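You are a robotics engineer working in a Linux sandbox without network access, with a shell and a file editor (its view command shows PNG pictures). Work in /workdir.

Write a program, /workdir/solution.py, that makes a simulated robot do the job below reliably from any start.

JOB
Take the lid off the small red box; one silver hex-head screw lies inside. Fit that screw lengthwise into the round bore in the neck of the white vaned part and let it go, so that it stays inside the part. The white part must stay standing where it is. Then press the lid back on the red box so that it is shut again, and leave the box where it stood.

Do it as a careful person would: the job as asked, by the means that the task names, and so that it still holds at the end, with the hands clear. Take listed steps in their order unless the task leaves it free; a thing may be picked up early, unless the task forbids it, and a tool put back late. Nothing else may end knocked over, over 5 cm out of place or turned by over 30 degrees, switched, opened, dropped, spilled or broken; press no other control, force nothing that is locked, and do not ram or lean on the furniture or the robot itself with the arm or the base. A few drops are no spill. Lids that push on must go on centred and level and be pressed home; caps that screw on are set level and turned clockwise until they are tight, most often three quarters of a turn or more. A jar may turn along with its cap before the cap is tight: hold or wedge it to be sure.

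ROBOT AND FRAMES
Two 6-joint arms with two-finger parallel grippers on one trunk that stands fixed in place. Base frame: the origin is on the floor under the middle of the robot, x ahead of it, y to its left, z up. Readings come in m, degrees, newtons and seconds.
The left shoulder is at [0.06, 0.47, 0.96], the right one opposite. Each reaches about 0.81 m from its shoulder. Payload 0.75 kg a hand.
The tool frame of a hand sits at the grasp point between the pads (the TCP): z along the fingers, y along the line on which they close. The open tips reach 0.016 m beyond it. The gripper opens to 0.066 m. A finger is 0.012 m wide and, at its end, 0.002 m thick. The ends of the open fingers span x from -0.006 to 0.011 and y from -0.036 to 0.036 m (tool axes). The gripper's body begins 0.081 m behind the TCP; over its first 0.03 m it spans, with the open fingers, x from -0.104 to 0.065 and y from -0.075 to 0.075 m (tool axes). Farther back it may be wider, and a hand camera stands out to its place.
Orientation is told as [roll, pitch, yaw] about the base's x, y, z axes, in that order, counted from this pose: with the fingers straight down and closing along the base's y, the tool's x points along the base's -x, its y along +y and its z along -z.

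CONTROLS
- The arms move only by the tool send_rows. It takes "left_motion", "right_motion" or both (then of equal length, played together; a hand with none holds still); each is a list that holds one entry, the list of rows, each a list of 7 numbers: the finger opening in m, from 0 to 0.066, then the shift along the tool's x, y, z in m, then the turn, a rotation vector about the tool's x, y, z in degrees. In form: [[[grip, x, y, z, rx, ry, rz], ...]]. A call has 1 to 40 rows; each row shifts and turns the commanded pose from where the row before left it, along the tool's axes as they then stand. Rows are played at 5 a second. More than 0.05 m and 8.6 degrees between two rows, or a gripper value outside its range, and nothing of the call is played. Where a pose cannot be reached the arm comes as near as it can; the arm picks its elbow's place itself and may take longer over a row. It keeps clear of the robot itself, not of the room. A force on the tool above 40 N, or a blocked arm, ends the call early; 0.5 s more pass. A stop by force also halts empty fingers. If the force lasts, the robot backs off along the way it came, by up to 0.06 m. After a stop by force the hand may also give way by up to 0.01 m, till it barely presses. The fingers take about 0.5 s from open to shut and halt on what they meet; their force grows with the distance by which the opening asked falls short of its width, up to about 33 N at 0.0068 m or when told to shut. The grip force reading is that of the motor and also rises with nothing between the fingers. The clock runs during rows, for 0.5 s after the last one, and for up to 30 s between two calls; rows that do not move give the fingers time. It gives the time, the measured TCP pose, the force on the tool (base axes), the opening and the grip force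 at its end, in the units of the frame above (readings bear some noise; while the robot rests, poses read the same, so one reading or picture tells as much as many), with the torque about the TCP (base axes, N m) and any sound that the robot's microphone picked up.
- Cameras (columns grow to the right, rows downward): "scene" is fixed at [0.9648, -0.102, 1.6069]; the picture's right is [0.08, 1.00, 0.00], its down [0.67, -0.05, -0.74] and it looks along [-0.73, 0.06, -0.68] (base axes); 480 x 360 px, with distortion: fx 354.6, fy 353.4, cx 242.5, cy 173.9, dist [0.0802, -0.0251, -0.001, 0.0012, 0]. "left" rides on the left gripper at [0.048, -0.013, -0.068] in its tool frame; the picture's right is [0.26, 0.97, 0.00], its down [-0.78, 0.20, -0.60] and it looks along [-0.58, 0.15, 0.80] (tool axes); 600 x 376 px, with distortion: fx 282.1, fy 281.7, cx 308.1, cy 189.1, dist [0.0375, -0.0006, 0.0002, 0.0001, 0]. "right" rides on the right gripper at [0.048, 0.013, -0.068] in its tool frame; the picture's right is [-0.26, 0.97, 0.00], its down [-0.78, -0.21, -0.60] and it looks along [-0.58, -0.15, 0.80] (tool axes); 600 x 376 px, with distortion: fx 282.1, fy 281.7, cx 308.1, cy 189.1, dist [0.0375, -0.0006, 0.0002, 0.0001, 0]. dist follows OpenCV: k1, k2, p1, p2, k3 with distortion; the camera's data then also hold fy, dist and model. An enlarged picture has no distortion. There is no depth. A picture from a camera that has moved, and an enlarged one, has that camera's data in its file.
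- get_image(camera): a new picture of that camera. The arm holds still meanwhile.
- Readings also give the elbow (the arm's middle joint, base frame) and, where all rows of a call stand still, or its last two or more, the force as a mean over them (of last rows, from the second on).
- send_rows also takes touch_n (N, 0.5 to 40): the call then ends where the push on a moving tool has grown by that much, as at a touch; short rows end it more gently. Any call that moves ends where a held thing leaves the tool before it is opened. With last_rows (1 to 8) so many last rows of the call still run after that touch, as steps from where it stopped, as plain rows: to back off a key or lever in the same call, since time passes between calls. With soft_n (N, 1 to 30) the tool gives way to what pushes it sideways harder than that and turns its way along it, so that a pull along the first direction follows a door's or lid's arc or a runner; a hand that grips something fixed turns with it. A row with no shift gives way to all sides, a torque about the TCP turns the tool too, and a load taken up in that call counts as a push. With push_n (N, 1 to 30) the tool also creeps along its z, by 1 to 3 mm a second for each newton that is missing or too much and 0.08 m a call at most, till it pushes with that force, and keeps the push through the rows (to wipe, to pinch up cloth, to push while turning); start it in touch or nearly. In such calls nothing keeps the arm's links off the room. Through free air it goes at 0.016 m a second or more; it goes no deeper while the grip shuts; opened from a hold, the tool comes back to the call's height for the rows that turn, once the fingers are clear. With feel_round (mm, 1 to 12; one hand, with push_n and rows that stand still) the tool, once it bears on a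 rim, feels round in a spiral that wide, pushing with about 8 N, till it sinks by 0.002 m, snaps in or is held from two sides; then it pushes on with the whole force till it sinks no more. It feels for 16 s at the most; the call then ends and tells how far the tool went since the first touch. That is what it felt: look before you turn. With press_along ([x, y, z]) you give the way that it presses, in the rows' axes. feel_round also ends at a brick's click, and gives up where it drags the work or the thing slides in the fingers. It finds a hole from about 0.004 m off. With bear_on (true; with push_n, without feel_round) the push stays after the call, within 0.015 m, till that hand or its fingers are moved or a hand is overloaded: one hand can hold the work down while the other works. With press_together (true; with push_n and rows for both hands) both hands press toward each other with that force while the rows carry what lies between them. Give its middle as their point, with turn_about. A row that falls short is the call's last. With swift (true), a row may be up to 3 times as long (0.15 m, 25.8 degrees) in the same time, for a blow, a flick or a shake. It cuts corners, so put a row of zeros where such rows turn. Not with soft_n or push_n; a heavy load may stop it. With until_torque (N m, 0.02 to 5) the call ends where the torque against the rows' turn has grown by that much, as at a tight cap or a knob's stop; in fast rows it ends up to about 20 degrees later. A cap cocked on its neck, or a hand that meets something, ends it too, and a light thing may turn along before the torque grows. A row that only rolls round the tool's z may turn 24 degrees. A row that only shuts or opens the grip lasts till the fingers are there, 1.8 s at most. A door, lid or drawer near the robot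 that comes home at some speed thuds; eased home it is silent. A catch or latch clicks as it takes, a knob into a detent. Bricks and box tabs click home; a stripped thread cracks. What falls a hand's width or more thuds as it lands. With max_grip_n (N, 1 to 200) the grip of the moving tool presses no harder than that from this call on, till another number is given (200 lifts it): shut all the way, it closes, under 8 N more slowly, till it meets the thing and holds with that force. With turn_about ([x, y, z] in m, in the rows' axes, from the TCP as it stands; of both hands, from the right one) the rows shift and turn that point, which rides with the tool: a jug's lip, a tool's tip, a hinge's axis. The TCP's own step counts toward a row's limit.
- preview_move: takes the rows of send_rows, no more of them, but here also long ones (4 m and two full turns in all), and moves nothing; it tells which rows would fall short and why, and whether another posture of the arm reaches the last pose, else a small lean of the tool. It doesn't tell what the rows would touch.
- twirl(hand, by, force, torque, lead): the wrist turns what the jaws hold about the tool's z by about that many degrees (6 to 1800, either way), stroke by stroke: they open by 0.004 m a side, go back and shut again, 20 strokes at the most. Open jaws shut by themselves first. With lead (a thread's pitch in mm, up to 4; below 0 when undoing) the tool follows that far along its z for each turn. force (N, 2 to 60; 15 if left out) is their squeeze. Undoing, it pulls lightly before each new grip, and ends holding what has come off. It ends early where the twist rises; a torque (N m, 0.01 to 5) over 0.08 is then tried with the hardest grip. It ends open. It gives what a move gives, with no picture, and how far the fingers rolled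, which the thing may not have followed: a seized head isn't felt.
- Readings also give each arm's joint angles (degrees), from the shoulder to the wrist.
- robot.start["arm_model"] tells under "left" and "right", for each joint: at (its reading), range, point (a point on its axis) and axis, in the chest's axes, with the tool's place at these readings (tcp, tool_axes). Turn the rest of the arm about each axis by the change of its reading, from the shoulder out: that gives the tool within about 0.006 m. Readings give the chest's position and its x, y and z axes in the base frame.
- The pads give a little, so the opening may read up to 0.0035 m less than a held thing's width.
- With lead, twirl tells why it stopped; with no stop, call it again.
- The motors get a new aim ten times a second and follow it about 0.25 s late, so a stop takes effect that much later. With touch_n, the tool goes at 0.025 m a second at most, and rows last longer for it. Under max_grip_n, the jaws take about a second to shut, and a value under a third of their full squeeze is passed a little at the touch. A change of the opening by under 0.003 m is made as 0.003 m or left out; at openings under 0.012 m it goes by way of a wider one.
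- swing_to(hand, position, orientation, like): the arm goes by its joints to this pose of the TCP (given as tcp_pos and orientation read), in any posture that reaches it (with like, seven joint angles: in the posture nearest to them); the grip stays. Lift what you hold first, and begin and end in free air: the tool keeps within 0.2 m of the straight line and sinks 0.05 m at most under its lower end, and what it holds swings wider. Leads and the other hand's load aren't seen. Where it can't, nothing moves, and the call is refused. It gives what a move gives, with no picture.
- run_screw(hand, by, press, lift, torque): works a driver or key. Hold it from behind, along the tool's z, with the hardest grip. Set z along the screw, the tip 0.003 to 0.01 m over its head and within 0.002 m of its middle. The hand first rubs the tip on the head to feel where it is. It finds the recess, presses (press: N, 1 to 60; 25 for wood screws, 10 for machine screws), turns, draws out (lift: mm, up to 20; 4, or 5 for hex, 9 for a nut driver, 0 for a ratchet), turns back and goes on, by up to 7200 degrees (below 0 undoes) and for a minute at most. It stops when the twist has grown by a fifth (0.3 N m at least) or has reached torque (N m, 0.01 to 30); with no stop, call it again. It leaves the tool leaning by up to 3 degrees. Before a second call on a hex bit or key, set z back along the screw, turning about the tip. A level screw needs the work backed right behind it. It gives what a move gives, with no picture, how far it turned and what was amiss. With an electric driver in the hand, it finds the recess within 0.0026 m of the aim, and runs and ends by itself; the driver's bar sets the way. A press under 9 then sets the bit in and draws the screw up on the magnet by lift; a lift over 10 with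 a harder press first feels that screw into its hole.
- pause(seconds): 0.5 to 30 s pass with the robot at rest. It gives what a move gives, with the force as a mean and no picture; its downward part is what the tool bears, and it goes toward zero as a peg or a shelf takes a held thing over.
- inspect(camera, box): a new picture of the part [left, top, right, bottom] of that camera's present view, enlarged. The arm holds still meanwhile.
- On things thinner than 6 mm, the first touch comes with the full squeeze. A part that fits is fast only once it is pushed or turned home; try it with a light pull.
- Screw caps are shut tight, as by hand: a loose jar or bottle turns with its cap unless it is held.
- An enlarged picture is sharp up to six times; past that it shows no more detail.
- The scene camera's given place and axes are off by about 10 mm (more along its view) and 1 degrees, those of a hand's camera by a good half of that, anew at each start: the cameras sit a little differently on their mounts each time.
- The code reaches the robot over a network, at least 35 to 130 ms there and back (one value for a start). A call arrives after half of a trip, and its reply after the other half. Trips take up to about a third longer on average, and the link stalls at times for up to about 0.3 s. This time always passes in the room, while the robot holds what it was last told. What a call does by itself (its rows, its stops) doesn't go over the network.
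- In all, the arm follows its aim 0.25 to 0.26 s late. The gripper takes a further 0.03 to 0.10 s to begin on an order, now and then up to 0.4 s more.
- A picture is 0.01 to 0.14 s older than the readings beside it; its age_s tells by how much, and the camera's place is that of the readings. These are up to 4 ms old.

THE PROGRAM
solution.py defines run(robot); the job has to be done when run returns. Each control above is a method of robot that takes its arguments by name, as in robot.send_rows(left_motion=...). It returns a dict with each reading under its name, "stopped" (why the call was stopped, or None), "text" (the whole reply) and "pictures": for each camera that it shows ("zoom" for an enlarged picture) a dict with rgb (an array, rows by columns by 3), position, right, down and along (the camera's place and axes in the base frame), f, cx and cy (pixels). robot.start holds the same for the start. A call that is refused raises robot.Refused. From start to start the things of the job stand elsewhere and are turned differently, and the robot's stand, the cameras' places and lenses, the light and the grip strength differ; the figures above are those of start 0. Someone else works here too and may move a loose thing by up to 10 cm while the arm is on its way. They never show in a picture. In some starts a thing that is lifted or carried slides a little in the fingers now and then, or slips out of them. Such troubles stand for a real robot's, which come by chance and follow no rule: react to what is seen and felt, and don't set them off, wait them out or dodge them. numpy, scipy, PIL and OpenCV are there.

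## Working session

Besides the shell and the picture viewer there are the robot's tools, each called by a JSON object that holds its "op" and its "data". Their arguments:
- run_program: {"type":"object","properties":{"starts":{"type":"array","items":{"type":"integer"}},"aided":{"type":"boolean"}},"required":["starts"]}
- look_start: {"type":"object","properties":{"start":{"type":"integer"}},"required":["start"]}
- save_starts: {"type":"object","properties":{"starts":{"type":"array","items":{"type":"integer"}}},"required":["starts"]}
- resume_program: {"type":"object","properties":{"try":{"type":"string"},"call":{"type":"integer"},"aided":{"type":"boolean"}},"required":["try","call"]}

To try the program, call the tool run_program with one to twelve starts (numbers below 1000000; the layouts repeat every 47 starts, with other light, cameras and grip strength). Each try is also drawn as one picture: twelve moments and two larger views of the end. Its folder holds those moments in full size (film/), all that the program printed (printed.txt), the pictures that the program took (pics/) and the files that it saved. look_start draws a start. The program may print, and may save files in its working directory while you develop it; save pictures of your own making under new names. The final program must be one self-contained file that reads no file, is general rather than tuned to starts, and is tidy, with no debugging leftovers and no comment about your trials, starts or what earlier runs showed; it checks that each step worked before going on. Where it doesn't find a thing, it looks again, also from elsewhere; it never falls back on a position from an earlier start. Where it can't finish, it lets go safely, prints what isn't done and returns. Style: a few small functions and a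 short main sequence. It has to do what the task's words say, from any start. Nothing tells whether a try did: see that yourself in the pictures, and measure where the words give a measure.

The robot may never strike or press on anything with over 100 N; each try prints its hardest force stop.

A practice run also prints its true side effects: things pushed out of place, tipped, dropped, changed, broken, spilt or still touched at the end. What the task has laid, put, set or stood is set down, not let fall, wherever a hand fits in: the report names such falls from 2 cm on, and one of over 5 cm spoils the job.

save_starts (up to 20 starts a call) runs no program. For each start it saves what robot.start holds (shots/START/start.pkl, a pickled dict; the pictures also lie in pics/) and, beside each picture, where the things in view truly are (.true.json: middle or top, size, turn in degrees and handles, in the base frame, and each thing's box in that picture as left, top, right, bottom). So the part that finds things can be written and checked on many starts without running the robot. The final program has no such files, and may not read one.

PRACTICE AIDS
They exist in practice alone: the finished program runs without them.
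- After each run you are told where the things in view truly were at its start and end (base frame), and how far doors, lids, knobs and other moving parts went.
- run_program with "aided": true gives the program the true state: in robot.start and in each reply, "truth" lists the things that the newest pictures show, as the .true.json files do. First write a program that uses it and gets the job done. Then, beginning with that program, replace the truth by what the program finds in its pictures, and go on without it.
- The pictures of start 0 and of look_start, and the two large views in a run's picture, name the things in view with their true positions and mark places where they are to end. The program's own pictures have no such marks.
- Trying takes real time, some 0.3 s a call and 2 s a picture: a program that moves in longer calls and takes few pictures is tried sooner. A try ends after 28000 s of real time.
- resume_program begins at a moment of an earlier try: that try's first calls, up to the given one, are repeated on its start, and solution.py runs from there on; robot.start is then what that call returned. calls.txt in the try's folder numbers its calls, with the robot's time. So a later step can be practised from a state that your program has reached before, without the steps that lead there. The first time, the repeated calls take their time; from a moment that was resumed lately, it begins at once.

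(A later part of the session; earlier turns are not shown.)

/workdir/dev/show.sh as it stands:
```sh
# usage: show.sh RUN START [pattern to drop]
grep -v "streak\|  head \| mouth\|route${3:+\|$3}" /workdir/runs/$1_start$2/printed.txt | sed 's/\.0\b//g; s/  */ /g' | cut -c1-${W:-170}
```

{"op": "run_program", "data": {"starts": [20,27,39,11,15,23], "aided": true}}

```text
start 20: the program ran to its end; ended at 982 s after 376 calls; force stops 0; side effects: none; picture: runs/112_start20/film.png
truly, at the start (base frame, m): parts box middle [0.38, -0.098, 0.802], turned -90.0 degrees; calibration master middle [0.377, 0.101, 0.86], turned 51.0 degrees; parts box lid middle [0.38, -0.098, 0.835], turned -90.0 degrees; data plug middle [0.55, 0.276, 1.226], turned -120.0 degrees; camera box data socket middle [0.579, 0.259, 1.226], slid to -0.0 (shut 0.0, open 0.0); trigger plug middle [0.559, 0.281, 1.268], turned -120.0 degrees; wing nut middle [0.32, 0.252, 0.79], turned -90.0 degrees; camera box trigger socket middle [0.587, 0.265, 1.268], slid to 0.0 (shut 0.0, open 0.0); green data cable middle [0.554, 0.341, 1.241]; swirler casting middle [0.57, 0.005, 0.86], turned -170.0 degrees; grey trigger cable middle [0.554, 0.332, 1.27]; swirler casting middle [0.56, -0.135, 0.86], turned 170.0 degrees
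truly, at the end (base frame, m): parts box middle [0.38, -0.096, 0.802], turned -90.0 degrees; calibration master middle [0.377, 0.101, 0.86], turned 51.0 degrees; green data cable middle [0.554, 0.341, 1.241]; data plug middle [0.55, 0.276, 1.226], turned -120.0 degrees; grey trigger cable middle [0.554, 0.332, 1.27]; trigger plug middle [0.559, 0.281, 1.268], turned -120.0 degrees; camera box data socket middle [0.579, 0.259, 1.226], slid to -0.0 (shut 0.0, open 0.0); camera box trigger socket middle [0.587, 0.265, 1.268], slid to 0.0 (shut 0.0, open 0.0); parts box lid middle [0.38, -0.096, 0.835], turned -90.0 degrees
truly, parts that move: camera box data socket slides from 0 (shut) to 0 (open) mm: -0 at the start, -0 to -0 on the way, -0 at the end; camera box trigger socket slides from 0 (shut) to 0 (open) mm: 0 at the start, 0 to 0 on the way, 0 at the end
) L(245.0 234.0 790.0 y141 t0) S(378.0 101.0 834.0 y86 t95) W(377.0 101.0 860.0 y51 t0)
305   released 0.0 B(402.0 -89.0 802.0 y-119 t0) L(245.0 234.0 790.0 y141 t0) S(378.0 100.0 834.0 y81 t94) W(377.0 101.0 860.0 y51 t0)
309    mouth [375.4  98.2 941.2] 0.53 0.5
309    clutter [11, 0, 0, 0]
309 done fit_screw B(402.0 -89.0 802.0 y-119 t0) L(245.0 234.0 790.0 y141 t0) S~(378.0 100.0 834.0 y81 t94) W(377.0 101.0 860.0 y51 t0)
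311     caution 0.6 no hand reaches both the lid and the box
311     caution 0.3 no hand reaches both the lid and the box
313    mouth [377.4  98.8 937.4] 0.32 0.78
313     route left 2
316   located box left [ 1. -0.] -0.3 [ 0.   0.1  0.1 -0.2  0.1 -0.1] ('off', array([ 0.9, -1.7]))
319    mouth [378.4  97.8 939.1] 0.57 0.67
319     route left 2
321   located lid left [10.4  4.7] -0.4 [ 0.1 -0.3 -0.3 -0.8 -0.8 -0.1] ('off', array([ 8.6, -0.6]))
328   gripped lid 0.0488 B(402.0 -89.0 802.0 y-119 t0) L(247.0 231.0 790.0 y141 t0) S~(378.0 100.0 834.0 y81 t94) W(377.0 101.0 860.0 y51 t0)
329     route left 3
332 held lid [-6.7  0.1 -9.8] [0.1 2.  0. ] [0.1 0.2 0.3]
335   landed [-0.6  0.8 -0.6] B(403.0 -90.0 802.0 y-119 t0) L(403.0 -87.0 837.0 y-119 t0) S~(378
338   pressed 14 [-2.   3.6 -2. ] B(401.0 -87.0 802.0 y-119 t0) L(400.0 -84.0 835.0 y-119 t0) S~(378
342   landed [ 0.8 -0.1 -1.4] B(401.0 -87.0 802.0 y-119 t0) L(403.0 -87.0 836.0 y-119 t0) S~(378
   TEXT 344 heard: snap
344   pressed 14 [-2.3  0.5 -0.8] B(401.0 -86.0 802.0 y-119 t0) L(401.0 -86.0 835.0 y-119 t0) S~(378
347 done put_lid_on B(400.0 -86.0 802.0 y-119 t0) L(400.0 -86.0 835.0 y-119 t0) S~(378.0 100.0 834.0 y81 t94) W(377.0 101.0 860.0 y51 t0)
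347     route left 2
351   located box right [9.4 3.6] 0.8 [ 0.   0.1 -0.1 -0.5 -2.2 -0. ] ('off', array([8., 3.]))
352 carry right [-30.4 -18.5] 28
355    mouth [378.1  99.1 939.4] 0.35 0.66
357   located box right [-9.2 -7.8] -0.6 [-0.  -0.1  0.  -0.   0.2 -0. ] ('off', array([-1.2, -4.9]))
362   gripped lid 0.0488 B(400.0 -87.0 803.0 y-119 t0) L(400.0 -87.0 836.0 y-119 t0) S~(378.0 100.0 834.0 y81 t94) W(377.0 101.0 860.0 y51 t0)
373   located box right [-0.8  1.6] 0.3 [-0.  -0.1  0.   0.4  0.3  0. ] ('off', array([-3.1, -3.9]))
373 done put_box_back B(380.0 -96.0 802.0 y-90 t0) L(380.0 -96.0 835.0 y-90 t0) S~(378.0 100.0 834.0 y81 t94) W(377.0 101.0 860.0 y51 t0)
376 done clear_hands B(380.0 -96.0 802.0 y-90 t0) L(380.0 -96.0 835.0 y-90 t0) S~(378.0 100.0 834.0 y81 t94) W(377.0 101.0 860.0 y51 t0)
cpu 108 sim 981.6 calls 376

start 27: the program ran to its end; ended at 2579 s after 1029 calls; force stops 0; side effects: red box was pushed out of place; red box/cap is still touched; picture: runs/112_start27/film.png
truly, at the start (base frame, m): parts box middle [0.545, -0.05, 0.802], turned -90.0 degrees; calibration master middle [0.43, 0.162, 0.86], turned 73.0 degrees; parts box lid middle [0.545, -0.05, 0.835], turned -90.0 degrees; data plug middle [0.65, 0.276, 1.226], turned -120.0 degrees
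truly, at the end (base frame, m): parts box middle [0.494, -0.004, 0.802], turned -93.0 degrees; boxed bolt middle [0.494, 0.005, 0.793], turned -91.0 degrees; calibration master middle [0.43, 0.162, 0.86], turned 73.0 degrees; parts box lid middle [0.264, 0.363, 1.109], turned -90.0 degrees; green data cable middle [0.654, 0.341, 1.241]; data plug middle [0.65, 0.276, 1.226], turned -120.0 degrees; grey trigger cable middle [0.654, 0.332, 1.27]; trigger plug middle [0.659, 0.281, 1.268], turned -120.0 degrees
truly, parts that move: camera box data socket slides from 0 (shut) to 0 (open) mm: -0 at the start, -0 to -0 on the way, -0 at the end
.4] 0.18 0.62
933   located box right [-0.3 -0.4] 0.0 [ 0.   0.1  0.   0.3 -0.   0.1] ('off', array([0.5, 0.9]))
940   gripped lid 0.0 B(494.0 -4.0 802.0 y-93 t0) L(265.0 362.0 1114.0 y-90 t34) S(494.0 5.0 793.0 y-91 t0) W(430.0 162.0 860.0 y73 t0)
put_lid_on: the fingers missed the lid
940      B(494.0 -4.0 802.0 y-93 t0) L(265.0 362.0 1114.0 y-90 t34) S(494.0 5.0 793.0 y-91 t0) W(430.0 162.0 860.0 y73 t0)
clear_hands: the left hand has no clear way
948      B(494.0 -4.0 802.0 y-93 t0) L(264.0 362.0 1115.0 y-90 t33) S(494.0 5.0 793.0 y-91 t0) W(430.0 162.0 860.0 y73 t0)
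clear_hands: the left hand has no clear way
950      B(494.0 -4.0 802.0 y-93 t0) L(264.0 362.0 1114.0 y-90 t34) S(494.0 5.0 793.0 y-91 t0) W(430.0 162.0 860.0 y73 t0)
clear_hands: the left hand has no clear way
952      B(494.0 -4.0 802.0 y-93 t0) L(264.0 362.0 1112.0 y-90 t34) S(494.0 5.0 793.0 y-91 t0) W(430.0 162.0 860.0 y73 t0)
Not done: clear_hands
959     route right 2
1002    mouth [432.2 164.4 939.6] 0.22 0.7
1004   located box right [0.5 0.2] 0.0 [ 0.   0.2  0.   0.2 -0.1  0.1] ('off', array([1. , 1.2]))
1011   gripped lid 0.0 B(494.0 -4.0 802.0 y-93 t0) L(266.0 362.0 1114.0 y-90 t34) S(494.0 5.0 793.0 y-91 t0) W(430.0 162.0 860.0 y73 t0)
put_lid_on: the fingers missed the lid
1011      B(494.0 -4.0 802.0 y-93 t0) L(266.0 362.0 1114.0 y-90 t34) S(494.0 5.0 793.0 y-91 t0) W(430.0 162.0 860.0 y73 t0)
clear_hands: the left hand has no clear way
1019      B(494.0 -4.0 802.0 y-93 t0) L(265.0 362.0 1115.0 y-90 t33) S(494.0 5.0 793.0 y-91 t0) W(430.0 162.0 860.0 y73 t0)
clear_hands: the left hand has no clear way
1021      B(494.0 -4.0 802.0 y-93 t0) L(265.0 363.0 1113.0 y-90 t34) S(494.0 5.0 793.0 y-91 t0) W(430.0 162.0 860.0 y73 t0)
clear_hands: the left hand has no clear way
1023      B(494.0 -4.0 802.0 y-93 t0) L(265.0 363.0 1112.0 y-90 t34) S(494.0 5.0 793.0 y-91 t0) W(430.0 162.0 860.0 y73 t0)
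Not done: clear_hands
Not done: put_lid_on
clear_hands: the left hand has no clear way
1025      B(494.0 -4.0 802.0 y-93 t0) L(264.0 363.0 1111.0 y-90 t34) S(494.0 5.0 793.0 y-91 t0) W(430.0 162.0 860.0 y73 t0)
clear_hands: the left hand has no clear way
1027      B(494.0 -4.0 802.0 y-93 t0) L(264.0 363.0 1110.0 y-90 t34) S(494.0 5.0 793.0 y-91 t0) W(430.0 162.0 860.0 y73 t0)
clear_hands: the left hand has no clear way
1029      B(494.0 -4.0 802.0 y-93 t0) L(264.0 363.0 1109.0 y-90 t35) S(494.0 5.0 793.0 y-91 t0) W(430.0 162.0 860.0 y73 t0)
Not done: clear_hands
cpu 365 sim 2579.4 calls 1029

start 39: the program ran to its end; ended at 501 s after 188 calls; force stops 0; side effects: none; picture: runs/112_start39/film.png
truly, at the start (base frame, m): parts box middle [0.38, -0.125, 0.802], turned -90.0 degrees; calibration master middle [0.325, 0.11, 0.86], turned -93.0 degrees; parts box lid middle [0.38, -0.125, 0.835], turned -90.0 degrees; wing nut middle [0.32, 0.225, 0.79], turned -90.0 degrees; swirler casting middle [0.57, 0.005, 0.86], turned -170.0 degrees; swirler casting middle [0.56, -0.135, 0.86], turned 170.0 degrees
truly, at the end (base frame, m): parts box middle [0.381, -0.125, 0.802], turned -90.0 degrees; calibration master middle [0.325, 0.11, 0.86], turned -93.0 degrees; parts box lid middle [0.381, -0.125, 0.835], turned -90.0 degrees
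 mouth [324.2 110.6 939.2] 0.73 0.47
125   over bore B(396.0 -119.0 802.0 y-133 t0) L(544.0 125.0 790.0 y-131 t0) S(321.0 112.0 977.0 y73 t81) W(325.0 110.0 860.0 y-93 t0)
126   in bore 0.0083 [ 0.3  0.  -0.4] B(396.0 -119.0 802.0 y-133 t0) L(544.0 125.0 790.0 y-131 t0) S(323.0 112.0 939.0 y73 t81) W(325.0 110.0 860.0 y-93 t0)
128   released 0.0263 B(396.0 -119.0 802.0 y-133 t0) L(544.0 125.0 790.0 y-131 t0) S(326.0 112.0 834.0 y-7 t94) W(325.0 110.0 860.0 y-93 t0)
129   released 0.0 B(396.0 -119.0 802.0 y-133 t0) L(544.0 125.0 790.0 y-131 t0) S(326.0 112.0 834.0 y-7 t94) W(325.0 110.0 860.0 y-93 t0)
133    mouth [325.  110.4 939. ] 0.67 0.48
133    clutter [22, 4, 0, 0]
133 done fit_screw B(396.0 -119.0 802.0 y-133 t0) L(544.0 125.0 790.0 y-131 t0) S~(326.0 112.0 834.0 y-7 t94) W(325.0 110.0 860.0 y-93 t0)
137    mouth [328.8 109.2 937.1] 0.28 0.55
139   located box left [ 1.5 -1.3] -0.4 [ 0.  -0.2  0.   0.1  0.3 -0. ] ('off', array([ 1.2, -1.8]))
141    mouth [327.4 107.3 936.1] 0.37 0.69
141     route left 2
143   located lid left [ 8.8 -4.5] 0.6 [ 0.  -0.1 -0.1 -0.1 -0.3 -0.1] ('off', array([ 7.2, -5.4]))
150   gripped lid 0.049 B(396.0 -119.0 802.0 y-133 t0) L(546.0 124.0 790.0 y-131 t0) S~(326.0 112.0 834.0 y-7 t94) W(325.0 110.0 860.0 y-93 t0)
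151     route left 3
154 held lid [-1.1  0.  -5.7] [-0.   2.8  0. ] [0.1 0.1 0.2]
157   landed [ 1.4 -0.4 -0.1] B(395.0 -118.0 802.0 y-134 t0) L(395.0 -118.0 837.0 y-133 t1) S~(3
   TEXT 159 heard: snap
159   pressed 14 [-0.   1.1 -1.5] B(395.0 -117.0 802.0 y-133 t0) L(395.0 -117.0 835.0 y-133 t0) S~(3
162 done put_lid_on B(395.0 -117.0 802.0 y-133 t0) L(395.0 -117.0 835.0 y-133 t0) S~(326.0 112.0 834.0 y-7 t94) W(325.0 110.0 860.0 y-93 t0)
165   located box right [-1.  1.] 0.3 [-0.  -0.1 -0.   0.   0.1  0. ] ('off', array([ 1.2, -1.7]))
166 carry right [-16.3  -7.2] 43
168   located box right [-0.2  0.3] 0.0 [-0.  -0.1 -0.   0.1  0.1  0. ] ('off', array([ 1. , -1.5]))
175   gripped lid 0.049 B(396.0 -118.0 803.0 y-134 t0) L(396.0 -118.0 836.0 y-133 t0) S~(326.0 112.0 834.0 y-7 t94) W(325.0 110.0 860.0 y-93 t0)
185   located box right [1.4 1.2] -0.1 [ 0.  -0.1 -0.   0.4  0.1  0. ] ('off', array([0.3, 0.2]))
185 done put_box_back B(381.0 -125.0 802.0 y-90 t0) L(381.0 -125.0 835.0 y-90 t0) S~(326.0 112.0 834.0 y-7 t94) W(325.0 110.0 860.0 y-93 t0)
188 done clear_hands B(381.0 -125.0 802.0 y-90 t0) L(381.0 -125.0 835.0 y-90 t0) S~(326.0 112.0 834.0 y-7 t94) W(325.0 110.0 860.0 y-93 t0)
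cpu 16 sim 501.1 calls 188

start 11: the program ran to its end; ended at 1415 s after 512 calls; force stops 0; side effects: red box was pushed out of place; red box/cap is still touched; picture: runs/112_start11/film.png
truly, at the start (base frame, m): parts box middle [0.43, -0.105, 0.802], turned -90.0 degrees; calibration master middle [0.378, 0.124, 0.86], turned -100.0 degrees; parts box lid middle [0.43, -0.105, 0.835], turned -90.0 degrees; wing nut middle [0.37, 0.245, 0.79], turned -90.0 degrees; swirler casting middle [0.61, -0.135, 0.86], turned 170.0 degrees
truly, at the end (base frame, m): parts box middle [0.413, -0.057, 0.802], turned -96.0 degrees; calibration master middle [0.378, 0.124, 0.86], turned -100.0 degrees; parts box lid middle [0.261, 0.356, 1.107], turned 90.0 degrees; wing nut middle [0.37, 0.245, 0.79], turned -90.0 degrees
he lid
452      B(413.0 -57.0 802.0 y-96 t0) L(263.0 356.0 1110.0 y90 t24) S~(375.0 122.0 834.0 y-148 t94) W(378.0 124.0 860.0 y-100 t0)
Not done: clear_hands
452     caution 0.6 no hand reaches both the lid and the box
455    no mouth 0.03
458    no mouth 0.01
461    no mouth 0.05
464    no mouth 0.03
473    no mouth 0.12
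473    no mouth 0.03
473    mouth [380.6 132.4 944.1] 0.34 0.43
473     route left 2
500   located box left [0.6 1.1] 0.0 [-0.6  0.1  0.4  2.6  0.   2.4] ('off', array([-0.5,  1.2]))
put_lid_on: the box is not where it was
500      B(413.0 -57.0 802.0 y-96 t0) L(262.0 355.0 1113.0 y90 t25) S~(375.0 122.0 834.0 y-148 t94) W(378.0 124.0 860.0 y-100 t0)
502     caution 0.6 there is no bare place for the lid
502     caution 0.3 there is no bare place for the lid
clear_hands: there is no bare place for the lid
502      B(413.0 -57.0 802.0 y-96 t0) L(262.0 355.0 1113.0 y90 t25) S~(375.0 122.0 834.0 y-148 t94) W(378.0 124.0 860.0 y-100 t0)
504     caution 0.6 there is no bare place for the lid
504     caution 0.3 there is no bare place for the lid
clear_hands: there is no bare place for the lid
504      B(413.0 -57.0 802.0 y-96 t0) L(262.0 355.0 1111.0 y90 t24) S~(375.0 122.0 834.0 y-148 t94) W(378.0 124.0 860.0 y-100 t0)
506     caution 0.6 there is no bare place for the lid
506     caution 0.3 there is no bare place for the lid
clear_hands: there is no bare place for the lid
506      B(413.0 -57.0 802.0 y-96 t0) L(262.0 355.0 1110.0 y90 t24) S~(375.0 122.0 834.0 y-148 t94) W(378.0 124.0 860.0 y-100 t0)
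Not done: clear_hands
Not done: put_lid_on
508     caution 0.6 there is no bare place for the lid
508     caution 0.3 there is no bare place for the lid
clear_hands: there is no bare place for the lid
508      B(413.0 -57.0 802.0 y-96 t0) L(262.0 355.0 1109.0 y90 t24) S~(375.0 122.0 834.0 y-148 t94) W(378.0 124.0 860.0 y-100 t0)
510     caution 0.6 there is no bare place for the lid
510     caution 0.3 there is no bare place for the lid
clear_hands: there is no bare place for the lid
510      B(413.0 -57.0 802.0 y-96 t0) L(261.0 356.0 1108.0 y90 t24) S~(375.0 122.0 834.0 y-148 t94) W(378.0 124.0 860.0 y-100 t0)
512     caution 0.6 there is no bare place for the lid
512     caution 0.3 there is no bare place for the lid
clear_hands: there is no bare place for the lid
512      B(413.0 -57.0 802.0 y-96 t0) L(261.0 356.0 1107.0 y90 t24) S~(375.0 122.0 834.0 y-148 t94) W(378.0 124.0 860.0 y-100 t0)
Not done: clear_hands
cpu 174 sim 1415.0 calls 512

start 15: the program ran to its end; ended at 682 s after 273 calls; force stops 0; side effects: none; picture: runs/112_start15/film.png
truly, at the start (base frame, m): parts box middle [0.43, -0.094, 0.802], turned -90.0 degrees; calibration master middle [0.446, 0.051, 0.86], turned 53.0 degrees; parts box lid middle [0.43, -0.094, 0.835], turned -90.0 degrees; wing nut middle [0.37, 0.256, 0.79], turned -90.0 degrees; trigger plug middle [0.609, 0.331, 1.268], turned -120.0 degrees; swirler casting middle [0.62, 0.055, 0.86], turned -170.0 degrees
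truly, at the end (base frame, m): parts box middle [0.435, -0.094, 0.802], turned -90.0 degrees; calibration master middle [0.446, 0.051, 0.86], turned 53.0 degrees; trigger plug middle [0.609, 0.331, 1.268], turned -120.0 degrees; parts box lid middle [0.435, -0.094, 0.835], turned -90.0 degrees
e lid did not snap on
205      B(430.0 -66.0 802.0 y-108 t0) L(423.0 -64.0 844.0 y-110 t0) S~(445.0 49.0 834.0 y-94 t94) W(446.0 51.0 860.0 y53 t0)
208     route left 4
211   laid lid [140. 240.] B(430.0 -66.0 802.0 y-108 t0) L(565.0 176.0 790.0 y-142 t0) S~(445.0 49.0 834.0 y-94 t94) W(446.0 51.0 860.0 y53 t0)
214     route left 2
215 done clear_hands B(430.0 -66.0 802.0 y-108 t0) L~(565.0 176.0 790.0 y-142 t0) S~(445.0 49.0 834.0 y-94 t94) W(446.0 51.0 860.0 y53 t0)
215     caution 0.6 no hand reaches both the lid and the box
215     caution 0.3 no hand reaches both the lid and the box
218    mouth [447.2  49.1 939.5] 0.28 0.64
218     route left 2
221   located box left [1.5 0.1] 2.7 [ 0.   0.2  0.   0.1 -0.2  0.1] ('off', array([-0.3, -0.1]))
223    mouth [447.9  51.1 939.9] 0.56 0.61
223     route left 3
226   located lid left [ 1.4 -0.2] -0.6 [ 0.   0.2 -0.   0.4 -0.2  0.1] ('off', array([ 4.6, -2.4]))
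233   gripped lid 0.0486 B(430.0 -66.0 802.0 y-108 t0) L(564.0 176.0 790.0 y-142 t0) S~(445.0 49.0 834.0 y-94 t94) W(446.0 51.0 860.0 y53 t0)
234     route left 3
237 held lid [ 0.3  0.2 -6.4] [ 0.5 -4.5  0.8] [0.1 0.2 0.3]
240   landed [1.  0.5 0.4] B(429.0 -65.0 802.0 y-108 t0) L(429.0 -65.0 837.0 y-108 t0) S~(445
   TEXT 242 heard: snap
242   pressed 14 [-1.   2.4 -2.2] B(428.0 -62.0 802.0 y-108 t0) L(428.0 -62.0 835.0 y-108 t0) S~(445
245 done put_lid_on B(428.0 -62.0 802.0 y-108 t0) L(428.0 -62.0 835.0 y-108 t0) S~(445.0 49.0 834.0 y-94 t94) W(446.0 51.0 860.0 y53 t0)
245     route left 2
246     caution 0.6 no hand reaches the box
248   located box right [-1.5 -0.7] 1.9 [-0.  -0.   0.1  0.1  0.3  0.1] ('off', array([-0.8, -2.4]))
249     caution 0.6 no hand can carry the box
249     caution 0.6 no hand can carry the box
249 carry right [  4.1 -31.3] 18
251    mouth [447.9  50.1 939.4] 0.87 0.7
251     route right 2
253   located box right [-1.2  0. ] 0.0 [-0.  -0.   0.2  0.3  0.5  0. ] ('off', array([-2. , -2.4]))
260   gripped lid 0.0486 B(430.0 -61.0 803.0 y-108 t0) L(430.0 -61.0 836.0 y-107 t0) S~(445.0 49.0 834.0 y-94 t94) W(446.0 51.0 860.0 y53 t0)
270   located box right [5.5 0.7] 0.1 [ 0.  -0.1  0.  -0.1  0.   0. ] ('off', array([ 1.8, -1. ]))
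270 done put_box_back B(435.0 -94.0 802.0 y-90 t0) L(435.0 -94.0 835.0 y-90 t0) S~(445.0 49.0 834.0 y-94 t94) W(446.0 51.0 860.0 y53 t0)
273 done clear_hands B(435.0 -94.0 802.0 y-90 t0) L(435.0 -94.0 835.0 y-90 t0) S~(445.0 49.0 834.0 y-94 t94) W(446.0 51.0 860.0 y53 t0)
cpu 109 sim 681.8 calls 273

start 23: the program ran to its end; ended at 2585 s after 985 calls; force stops 0; side effects: red box/cap is still touched; picture: runs/112_start23/film.png
truly, at the start (base frame, m): parts box middle [0.448, -0.05, 0.802], turned -90.0 degrees; calibration master middle [0.475, 0.225, 0.86], turned 25.0 degrees; parts box lid middle [0.448, -0.05, 0.835], turned -90.0 degrees; wing nut middle [0.388, 0.3, 0.79], turned -90.0 degrees
truly, at the end (base frame, m): parts box middle [0.422, -0.011, 0.802], turned -91.0 degrees; boxed bolt middle [0.421, 0.0, 0.793], turned -90.0 degrees; calibration master middle [0.475, 0.225, 0.86], turned 25.0 degrees; parts box lid middle [0.257, 0.363, 1.106], turned -89.0 degrees; wing nut middle [0.388, 0.3, 0.79], turned -90.0 degrees
 0.0 793.0 y-90 t0) W(475.0 225.0 860.0 y25 t0)
Not done: clear_hands
893   located box right [-0.2 -0.5] 0.0 [ 0.   0.1 -0.1  0.3 -0.3  0.1] ('off', array([ 7.1, -0.4]))
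900   gripped lid 0.0 B(422.0 -11.0 802.0 y-91 t0) L(259.0 361.0 1112.0 y-89 t24) S(421.0 0.0 793.0 y-90 t0) W(475.0 225.0 860.0 y25 t0)
put_lid_on: the fingers missed the lid
900      B(422.0 -11.0 802.0 y-91 t0) L(259.0 361.0 1112.0 y-89 t24) S(421.0 0.0 793.0 y-90 t0) W(475.0 225.0 860.0 y25 t0)
clear_hands: the left hand has no clear way
907      B(422.0 -11.0 802.0 y-91 t0) L(259.0 361.0 1112.0 y-89 t24) S(421.0 0.0 793.0 y-90 t0) W(475.0 225.0 860.0 y25 t0)
clear_hands: the left hand has no clear way
909      B(422.0 -11.0 802.0 y-91 t0) L(258.0 361.0 1111.0 y-89 t24) S(421.0 0.0 793.0 y-90 t0) W(475.0 225.0 860.0 y25 t0)
clear_hands: the left hand has no clear way
911      B(422.0 -11.0 802.0 y-91 t0) L(258.0 361.0 1109.0 y-89 t24) S(421.0 0.0 793.0 y-90 t0) W(475.0 225.0 860.0 y25 t0)
Not done: clear_hands
961   located box right [ 0.6 -0. ] 0.1 [ 0.   0.1 -0.1  0.2 -0.3  0.1] ('off', array([ 7.7, -0.5]))
968   gripped lid 0.0 B(422.0 -11.0 802.0 y-91 t0) L(259.0 361.0 1112.0 y-89 t24) S(421.0 0.0 793.0 y-90 t0) W(475.0 225.0 860.0 y25 t0)
put_lid_on: the fingers missed the lid
968      B(422.0 -11.0 802.0 y-91 t0) L(259.0 361.0 1112.0 y-89 t24) S(421.0 0.0 793.0 y-90 t0) W(475.0 225.0 860.0 y25 t0)
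clear_hands: the left hand has no clear way
975      B(422.0 -11.0 802.0 y-91 t0) L(258.0 361.0 1113.0 y-89 t24) S(421.0 0.0 793.0 y-90 t0) W(475.0 225.0 860.0 y25 t0)
clear_hands: the left hand has no clear way
977      B(422.0 -11.0 802.0 y-91 t0) L(258.0 362.0 1111.0 y-89 t24) S(421.0 0.0 793.0 y-90 t0) W(475.0 225.0 860.0 y25 t0)
clear_hands: the left hand has no clear way
979      B(422.0 -11.0 802.0 y-91 t0) L(258.0 362.0 1110.0 y-89 t24) S(421.0 0.0 793.0 y-90 t0) W(475.0 225.0 860.0 y25 t0)
Not done: clear_hands
Not done: put_lid_on
clear_hands: the left hand has no clear way
981      B(422.0 -11.0 802.0 y-91 t0) L(257.0 362.0 1109.0 y-89 t24) S(421.0 0.0 793.0 y-90 t0) W(475.0 225.0 860.0 y25 t0)
clear_hands: the left hand has no clear way
983      B(422.0 -11.0 802.0 y-91 t0) L(257.0 362.0 1107.0 y-89 t25) S(421.0 0.0 793.0 y-90 t0) W(475.0 225.0 860.0 y25 t0)
clear_hands: the left hand has no clear way
985      B(422.0 -11.0 802.0 y-91 t0) L(257.0 363.0 1106.0 y-89 t25) S(421.0 0.0 793.0 y-90 t0) W(475.0 225.0 860.0 y25 t0)
Not done: clear_hands
cpu 436 sim 2584.6 calls 985
```

```bash
cd /workdir && for s in 27 23; do echo == $s; W=150 bash dev/show.sh 112 $s "done clear\|^ *[0-9]* *B(\|  pry [0-9]\|located" | head -32; done
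```

```text
== 27
 44 calibrated 10 1.11 [-2. -0.2 0.2 4.5 0.3 -2. ] [-0.2 -0.2 0.1 0.6 -0.5 -1.5]
 44 done survey B(545 -50 802 y-90 t0) L~(545 -50 835 y-90 t0) W(430 162 860 y73 t0)
 44 carry right [-60. 30.] 0
 56 gripped lid 0.0489 B(543 -49 803 y-91 t0) L(543 -49 836 y-91 t0) W(430 162 860 y73 t0)
 64 plan left [ 27.8 42.3 99.5 -67.4 -48.6 127.4] 70
 75 gripped lid 0.0488 B(491 -16 803 y-90 t0) L(491 -16 836 y-90 t0) W(430 162 860 y73 t0)
 84 pry from B(492 -16 808 y-90 t0) L(492 -16 841 y-90 t0) W(430 162 860 y73 t0)
 TEXT 86 heard: pop
 89 lifted B(494 -4 802 y-93 t0) L(490 -16 872 y-90 t0) W(430 162 860 y73 t0)
take_lid_off: the left hand has no clear way
clear_hands: the left hand has no clear way
clear_hands: the left hand has no clear way
clear_hands: the left hand has no clear way
Not done: clear_hands
161 gripped lid 0 B(494 -4 802 y-93 t0) L(265 362 1114 y-90 t34) S(494 5 793 y-91 t0) W(430 162 860 y73 t0)
take_lid_off: the fingers missed the lid
clear_hands: the left hand has no clear way
clear_hands: the left hand has no clear way
clear_hands: the left hand has no clear way
Not done: clear_hands
231 gripped lid 0 B(494 -4 802 y-93 t0) L(264 362 1114 y-90 t34) S(494 5 793 y-91 t0) W(430 162 860 y73 t0)
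take_lid_off: the fingers missed the lid
clear_hands: the left hand has no clear way
clear_hands: the left hand has no clear way
clear_hands: the left hand has no clear way
Not done: clear_hands
302 gripped lid 0 B(494 -4 802 y-93 t0) L(265 362 1113 y-90 t34) S(494 5 793 y-91 t0) W(430 162 860 y73 t0)
take_lid_off: the fingers missed the lid
clear_hands: the left hand has no clear way
clear_hands: the left hand has no clear way
clear_hands: the left hand has no clear way
Not done: clear_hands
== 23
 46 calibrated 10 0.75 [-0.3 -0.1 -0. 0.8 -1.7 -3. ] [-2. -0.5 0.4 3.7 -0.3 1.2]
 46 done survey B(448 -50 802 y-90 t0) L~(448 -50 835 y-90 t0) W(475 225 860 y25 t0)
 46 carry right [-30. 30.] 0
 54 gripped lid 0.049 B(448 -48 805 y-90 t0) L(448 -48 838 y-90 t0) W(475 225 860 y25 t0)
 62 plan left [ 27.6 40.2 104.4 -78.8 -57.6 127.2] 70
 71 gripped lid 0.049 B(420 -21 803 y-91 t0) L(420 -21 835 y-91 t0) W(475 225 860 y25 t0)
 80 pry from B(419 -22 810 y-91 t1) L(419 -22 843 y-91 t1) W(475 225 860 y25 t0)
 TEXT 82 heard: pop
 85 lifted B(422 -11 802 y-91 t0) L(420 -23 872 y-91 t1) W(475 225 860 y25 t0)
take_lid_off: the left hand has no clear way
clear_hands: the left hand has no clear way
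clear_hands: the left hand has no clear way
clear_hands: the left hand has no clear way
Not done: clear_hands
154 gripped lid 0 B(422 -11 802 y-91 t0) L(257 362 1112 y-89 t24) S(421 0 793 y-90 t0) W(475 225 860 y25 t0)
take_lid_off: the fingers missed the lid
clear_hands: the left hand has no clear way
clear_hands: the left hand has no clear way
clear_hands: the left hand has no clear way
Not done: clear_hands
222 gripped lid 0 B(422 -11 802 y-91 t0) L(258 362 1111 y-89 t24) S(421 0 793 y-90 t0) W(475 225 860 y25 t0)
take_lid_off: the fingers missed the lid
clear_hands: the left hand has no clear way
clear_hands: the left hand has no clear way
clear_hands: the left hand has no clear way
Not done: clear_hands
290 gripped lid 0 B(422 -11 802 y-91 t0) L(258 362 1111 y-89 t24) S(421 0 793 y-90 t0) W(475 225 860 y25 t0)
take_lid_off: the fingers missed the lid
clear_hands: the left hand has no clear way
clear_hands: the left hand has no clear way
clear_hands: the left hand has no clear way
Not done: clear_hands
```

```bash
cd /workdir && for s in 11 20 15; do echo == $s; W=130 bash dev/show.sh 112 $s "done clear\|^ *[0-9]* *B(\|  pry [0-9]\|located\|screw\|bore\|released\|clutter" | head -42; done
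```

```text
== 11
 45 calibrated 9 1.2 [ 1.5 0.6 -0.4 -4.5 -2. -2.2] [ 0.9 0.1 -0.2 -2. -1.7 0.2]
 45 done survey B(430 -105 802 y-90 t0) L(430 -105 835 y-90 t0) W(378 124 860 y-100 t0)
 45 carry right [-30. 30.] 0
 51 gripped lid 0.0489 B(431 -105 804 y-90 t0) L(431 -105 837 y-90 t0) W(378 124 860 y-100 t0)
 59 plan left [ 26.2 32.4 124.1 -58.7 -56. 111.2] 70
 71 gripped lid 0.0489 B(401 -73 802 y-89 t0) L(401 -73 835 y-89 t0) W(378 124 860 y-100 t0)
 81 pry from B(402 -73 808 y-89 t1) L(402 -73 841 y-89 t1) W(378 124 860 y-100 t0)
 TEXT 83 heard: pop
 86 lifted B(406 -65 802 y-93 t0) L(401 -74 868 y-89 t1) W(378 124 860 y-100 t0)
 91 laid lid [120. 80.] B(406 -67 802 y-93 t0) L(523 7 796 y-89 t0) W(378 124 860 y-100 t0)
 94 done take_lid_off B(406 -67 802 y-93 t0) L(523 6 790 y-89 t0) W(378 124 860 y-100 t0)
152 gripped lid 0.0489 B(413 -67 802 y-96 t0) L(524 8 790 y-88 t0) S~(375 122 834 y-148 t94) W(378 124 860 y-100 t0)
155 held lid [ 3.9 0.1 -2.3] [-0.4 0.3 0.2] [0.1 0.1 0.3]
158 landed [-0.4 -1.1 -0.1] B(414 -68 802 y-97 t0) L(404 -66 835 y-93 t1) S~(375
161 pressed 14 [-0.7 1.1 -0.4] B(413 -67 802 y-96 t0) L(404 -64 835 y-93 t0) S~(375
165 landed [ 0.5 0.5 -0.3] B(413 -66 802 y-96 t0) L(405 -61 835 y-93 t0) S~(375
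168 pressed 14 [-0.4 1. -0.6] B(413 -65 802 y-96 t0) L(404 -60 835 y-93 t0) S~(375
172 landed [ 2.2 0.2 -0.7] B(413 -65 802 y-96 t0) L(408 -62 835 y-93 t0) S~(375
175 pressed 14 [-0.9 1.4 0.1] B(412 -63 802 y-96 t0) L(407 -61 835 y-93 t0) S~(375
179 landed [ 1.1 -0.9 -0.1] B(413 -63 802 y-96 t0) L(402 -61 835 y-93 t0) S~(375
182 pressed 14 [-0.4 1.5 -0.5] B(413 -62 802 y-96 t0) L(401 -59 835 y-93 t0) S~(375
186 landed [ 1.5 -0.2 -0.5] B(414 -62 802 y-96 t0) L(406 -62 835 y-93 t0) S~(375
189 pressed 14 [-0.7 1.3 -0.4] B(414 -61 802 y-96 t0) L(405 -60 835 y-93 t0) S~(375
193 landed [ 0.1 0.2 -0.4] B(414 -61 802 y-96 t0) L(399 -56 835 y-93 t0) S~(375
196 pressed 14 [-0.7 1.6 -0.3] B(414 -60 802 y-96 t0) L(398 -54 835 y-93 t0) S~(375
200 landed [0.2 0.5 0. ] B(414 -59 802 y-96 t0) L(398 -58 835 y-93 t0) S~(375
203 pressed 14 [-0.9 1.6 -0.6] B(413 -58 802 y-96 t0) L(397 -56 835 y-93 t0) S~(375
put_lid_on: the lid did not snap on
clear_hands: the left hand has no clear way
clear_hands: the left hand has no clear way
217 laid lid [140. 160.] B(413 -57 802 y-96 t0) L(540 107 791 y-153 t1) S~(375 122 834 y-148 t94) W(378 124 860 y-100 t0)
240 gripped lid 0.0489 B(413 -57 802 y-96 t0) L(538 107 791 y-152 t1) S~(375 122 834 y-148 t94) W(378 124 860 y-100 t0)
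put_lid_on: the left hand has no clear way
clear_hands: the left hand has no clear way
clear_hands: the left hand has no clear way
clear_hands: the left hand has no clear way
Not done: clear_hands
290 gripped lid 0 B(413 -57 802 y-96 t0) L(543 105 923 y-152 t3) S~(375 122 834 y-148 t94) W(378 124 860 y-100 t0)
put_lid_on: the fingers missed the lid
300 laid lid [120. 140.] B(413 -57 802 y-96 t0) L(530 83 791 y-156 t1) S~(375 122 834 y-148 t94) W(378 124 860 y-100 t0)
323 gripped lid 0.0489 B(413 -57 802 y-96 t0) L(529 84 790 y-156 t0) S~(375 122 834 y-148 t94) W(378 124 860 y-100 t0)
put_lid_on: the left hand has no clear way
== 20
 44 calibrated 10 1.32 [-0.1 0.1 -0.3 1.7 -0.6 3.9] [-0.5 -0.2 0.4 -0.3 0.9 1.6]
 44 done survey B(380 -98 802 y-90 t0) L(380 -98 835 y-90 t0) W(377 101 860 y51 t0)
 44 carry right [0. 0.] -20
 55 gripped lid 0.0488 B(381 -97 802 y-90 t0) L(381 -97 835 y-90 t0) W(377 101 860 y51 t0)
 63 plan left [ 29.6 27.7 138.8 -44.5 -60. -80. ] 70
 75 gripped lid 0.0488 B(390 -99 803 y-111 t0) L(390 -99 835 y-111 t0) W(377 101 860 y51 t0)
 84 pry from B(390 -100 813 y-111 t1) L(389 -100 846 y-111 t1) W(377 101 860 y51 t0)
 TEXT 90 heard: pop
 93 lifted B(404 -87 802 y-119 t0) L(389 -100 883 y-111 t2) W(377 101 860 y51 t0)
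 96 caution 0.6 there is no bare place for the lid
take_lid_off: the left hand has no clear way
 99 caution 0.6 there is no bare place for the lid
clear_hands: the left hand has no clear way
102 caution 0.6 there is no bare place for the lid
clear_hands: the left hand has no clear way
105 caution 0.6 there is no bare place for the lid
clear_hands: the left hand has no clear way
Not done: clear_hands
161 gripped lid 0 B(404 -87 802 y-119 t0) L(262 365 1106 y91 t23) S(410 -80 793 y-113 t0) W(377 101 860 y51 t0)
take_lid_off: the fingers missed the lid
168 caution 0.6 there is no bare place for the lid
168 caution 0.3 there is no bare place for the lid
clear_hands: there is no bare place for the lid
170 caution 0.6 there is no bare place for the lid
170 caution 0.3 there is no bare place for the lid
clear_hands: there is no bare place for the lid
172 caution 0.6 there is no bare place for the lid
172 caution 0.3 there is no bare place for the lid
clear_hands: there is no bare place for the lid
Not done: clear_hands
232 gripped lid 0 B(404 -87 802 y-119 t0) L(262 363 1102 y90 t17) S(410 -80 793 y-113 t0) W(377 101 860 y51 t0)
take_lid_off: the fingers missed the lid
239 caution 0.6 there is no bare place for the lid
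239 caution 0.3 there is no bare place for the lid
clear_hands: there is no bare place for the lid
241 caution 0.6 there is no bare place for the lid
241 caution 0.3 there is no bare place for the lid
clear_hands: there is no bare place for the lid
243 caution 0.6 there is no bare place for the lid
243 caution 0.3 there is no bare place for the lid
clear_hands: there is no bare place for the lid
Not done: clear_hands
== 15
 45 calibrated 10 0.89 [ 1.1 -0. -0.1 -2.4 -0.9 -1.2] [ 0.6 0. 0.2 -2. -0.7 -2.4]
 45 done survey B(430 -94 802 y-90 t0) L(430 -94 835 y-90 t0) W(446 51 860 y53 t0)
 45 carry right [0. 0.] -20
 53 gripped lid 0.0486 B(430 -93 803 y-90 t0) L(430 -93 836 y-90 t0) W(446 51 860 y53 t0)
 61 plan left [ 26. 30.9 128.5 -51.2 -55.9 -73.1] 70
 73 gripped lid 0.0486 B(430 -93 806 y-111 t0) L(430 -93 839 y-111 t0) W(446 51 860 y53 t0)
 82 pry from B(431 -94 816 y-110 t0) L(431 -94 849 y-110 t0) W(446 51 860 y53 t0)
 TEXT 86 heard: pop
 89 lifted B(438 -85 802 y-111 t0) L(429 -97 881 y-110 t1) W(446 51 860 y53 t0)
 95 laid lid [-80. 200.] B(438 -85 802 y-111 t0) L(352 108 790 y-110 t0) W(446 51 860 y53 t0)
 98 done take_lid_off B(438 -85 802 y-111 t0) L(352 107 790 y-110 t0) W(446 51 860 y53 t0)
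152 gripped lid 0.0486 B(437 -86 802 y-111 t0) L(351 106 790 y-111 t0) S~(445 49 834 y-94 t94) W(446 51 860 y53 t0)
156 held lid [-0.7 0.1 -8.4] [ 0.1 -3.1 0.1] [0.1 0.1 0.2]
159 landed [1.2 0.3 0.5] B(438 -87 802 y-111 t0) L(437 -85 837 y-111 t0) S~(445
162 pressed 14 [-1.6 3.2 -2. ] B(437 -85 802 y-111 t0) L(435 -82 835 y-110 t0) S~(445
166 landed [ 0.4 -1.1 -1.5] B(438 -84 802 y-111 t0) L(432 -84 835 y-111 t0) S~(445
169 pressed 14 [-1.1 2.6 -0.2] B(436 -82 802 y-110 t0) L(431 -81 835 y-110 t0) S~(445
173 landed [ 2.3 -0.7 -1.3] B(438 -83 802 y-110 t0) L(434 -78 835 y-111 t0) S~(445
176 pressed 14 [-1.2 3.3 -0.4] B(436 -80 802 y-110 t0) L(433 -75 835 y-110 t0) S~(445
180 landed [ 1.7 -0.1 -1.9] B(436 -80 802 y-110 t0) L(431 -75 835 y-111 t0) S~(445
183 pressed 14 [-1.7 2.8 -0. ] B(434 -77 802 y-110 t0) L(430 -72 835 y-111 t0) S~(445
187 landed [ 0. -0.6 -1.7] B(434 -75 802 y-110 t0) L(431 -77 835 y-111 t0) S~(445
190 pressed 14 [-1.9 3.5 -0.3] B(432 -72 802 y-109 t0) L(429 -74 835 y-111 t0) S~(445
194 landed [ 0.8 -1.7 -2. ] B(433 -72 802 y-109 t0) L(426 -71 835 y-111 t0) S~(445
197 pressed 14 [-0.3 1.7 -0.2] B(432 -71 802 y-109 t0) L(425 -70 835 y-111 t0) S~(445
201 landed [ 0.1 0.1 -2.3] B(432 -70 802 y-109 t0) L(425 -67 835 y-111 t0) S~(445
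204 pressed 14 [-2. 3.7 0.1] B(430 -67 802 y-108 t0) L(423 -63 835 y-110 t0) S~(445
put_lid_on: the lid did not snap on
211 laid lid [140. 240.] B(430 -66 802 y-108 t0) L(565 176 790 y-142 t0) S~(445 49 834 y-94 t94) W(446 51 860 y53 t0)
215 caution 0.6 no hand reaches both the lid and the box
215 caution 0.3 no hand reaches both the lid and the box
233 gripped lid 0.0486 B(430 -66 802 y-108 t0) L(564 176 790 y-142 t0) S~(445 49 834 y-94 t94) W(446 51 860 y53 t0)
237 held lid [ 0.3 0.2 -6.4] [ 0.5 -4.5 0.8] [0.1 0.2 0.3]
240 landed [1. 0.5 0.4] B(429 -65 802 y-108 t0) L(429 -65 837 y-108 t0) S~(445
 TEXT 242 heard: snap
242 pressed 14 [-1. 2.4 -2.2] B(428 -62 802 y-108 t0) L(428 -62 835 y-108 t0) S~(445
245 done put_lid_on B(428 -62 802 y-108 t0) L(428 -62 835 y-108 t0) S~(445 49 834 y-94 t94) W(446 51 860 y53 t0)
246 caution 0.6 no hand reaches the box
249 caution 0.6 no hand can carry the box
249 caution 0.6 no hand can carry the box
249 carry right [ 4.1 -31.3] 18
260 gripped lid 0.0486 B(430 -61 803 y-108 t0) L(430 -61 836 y-107 t0) S~(445 49 834 y-94 t94) W(446 51 860 y53 t0)
```

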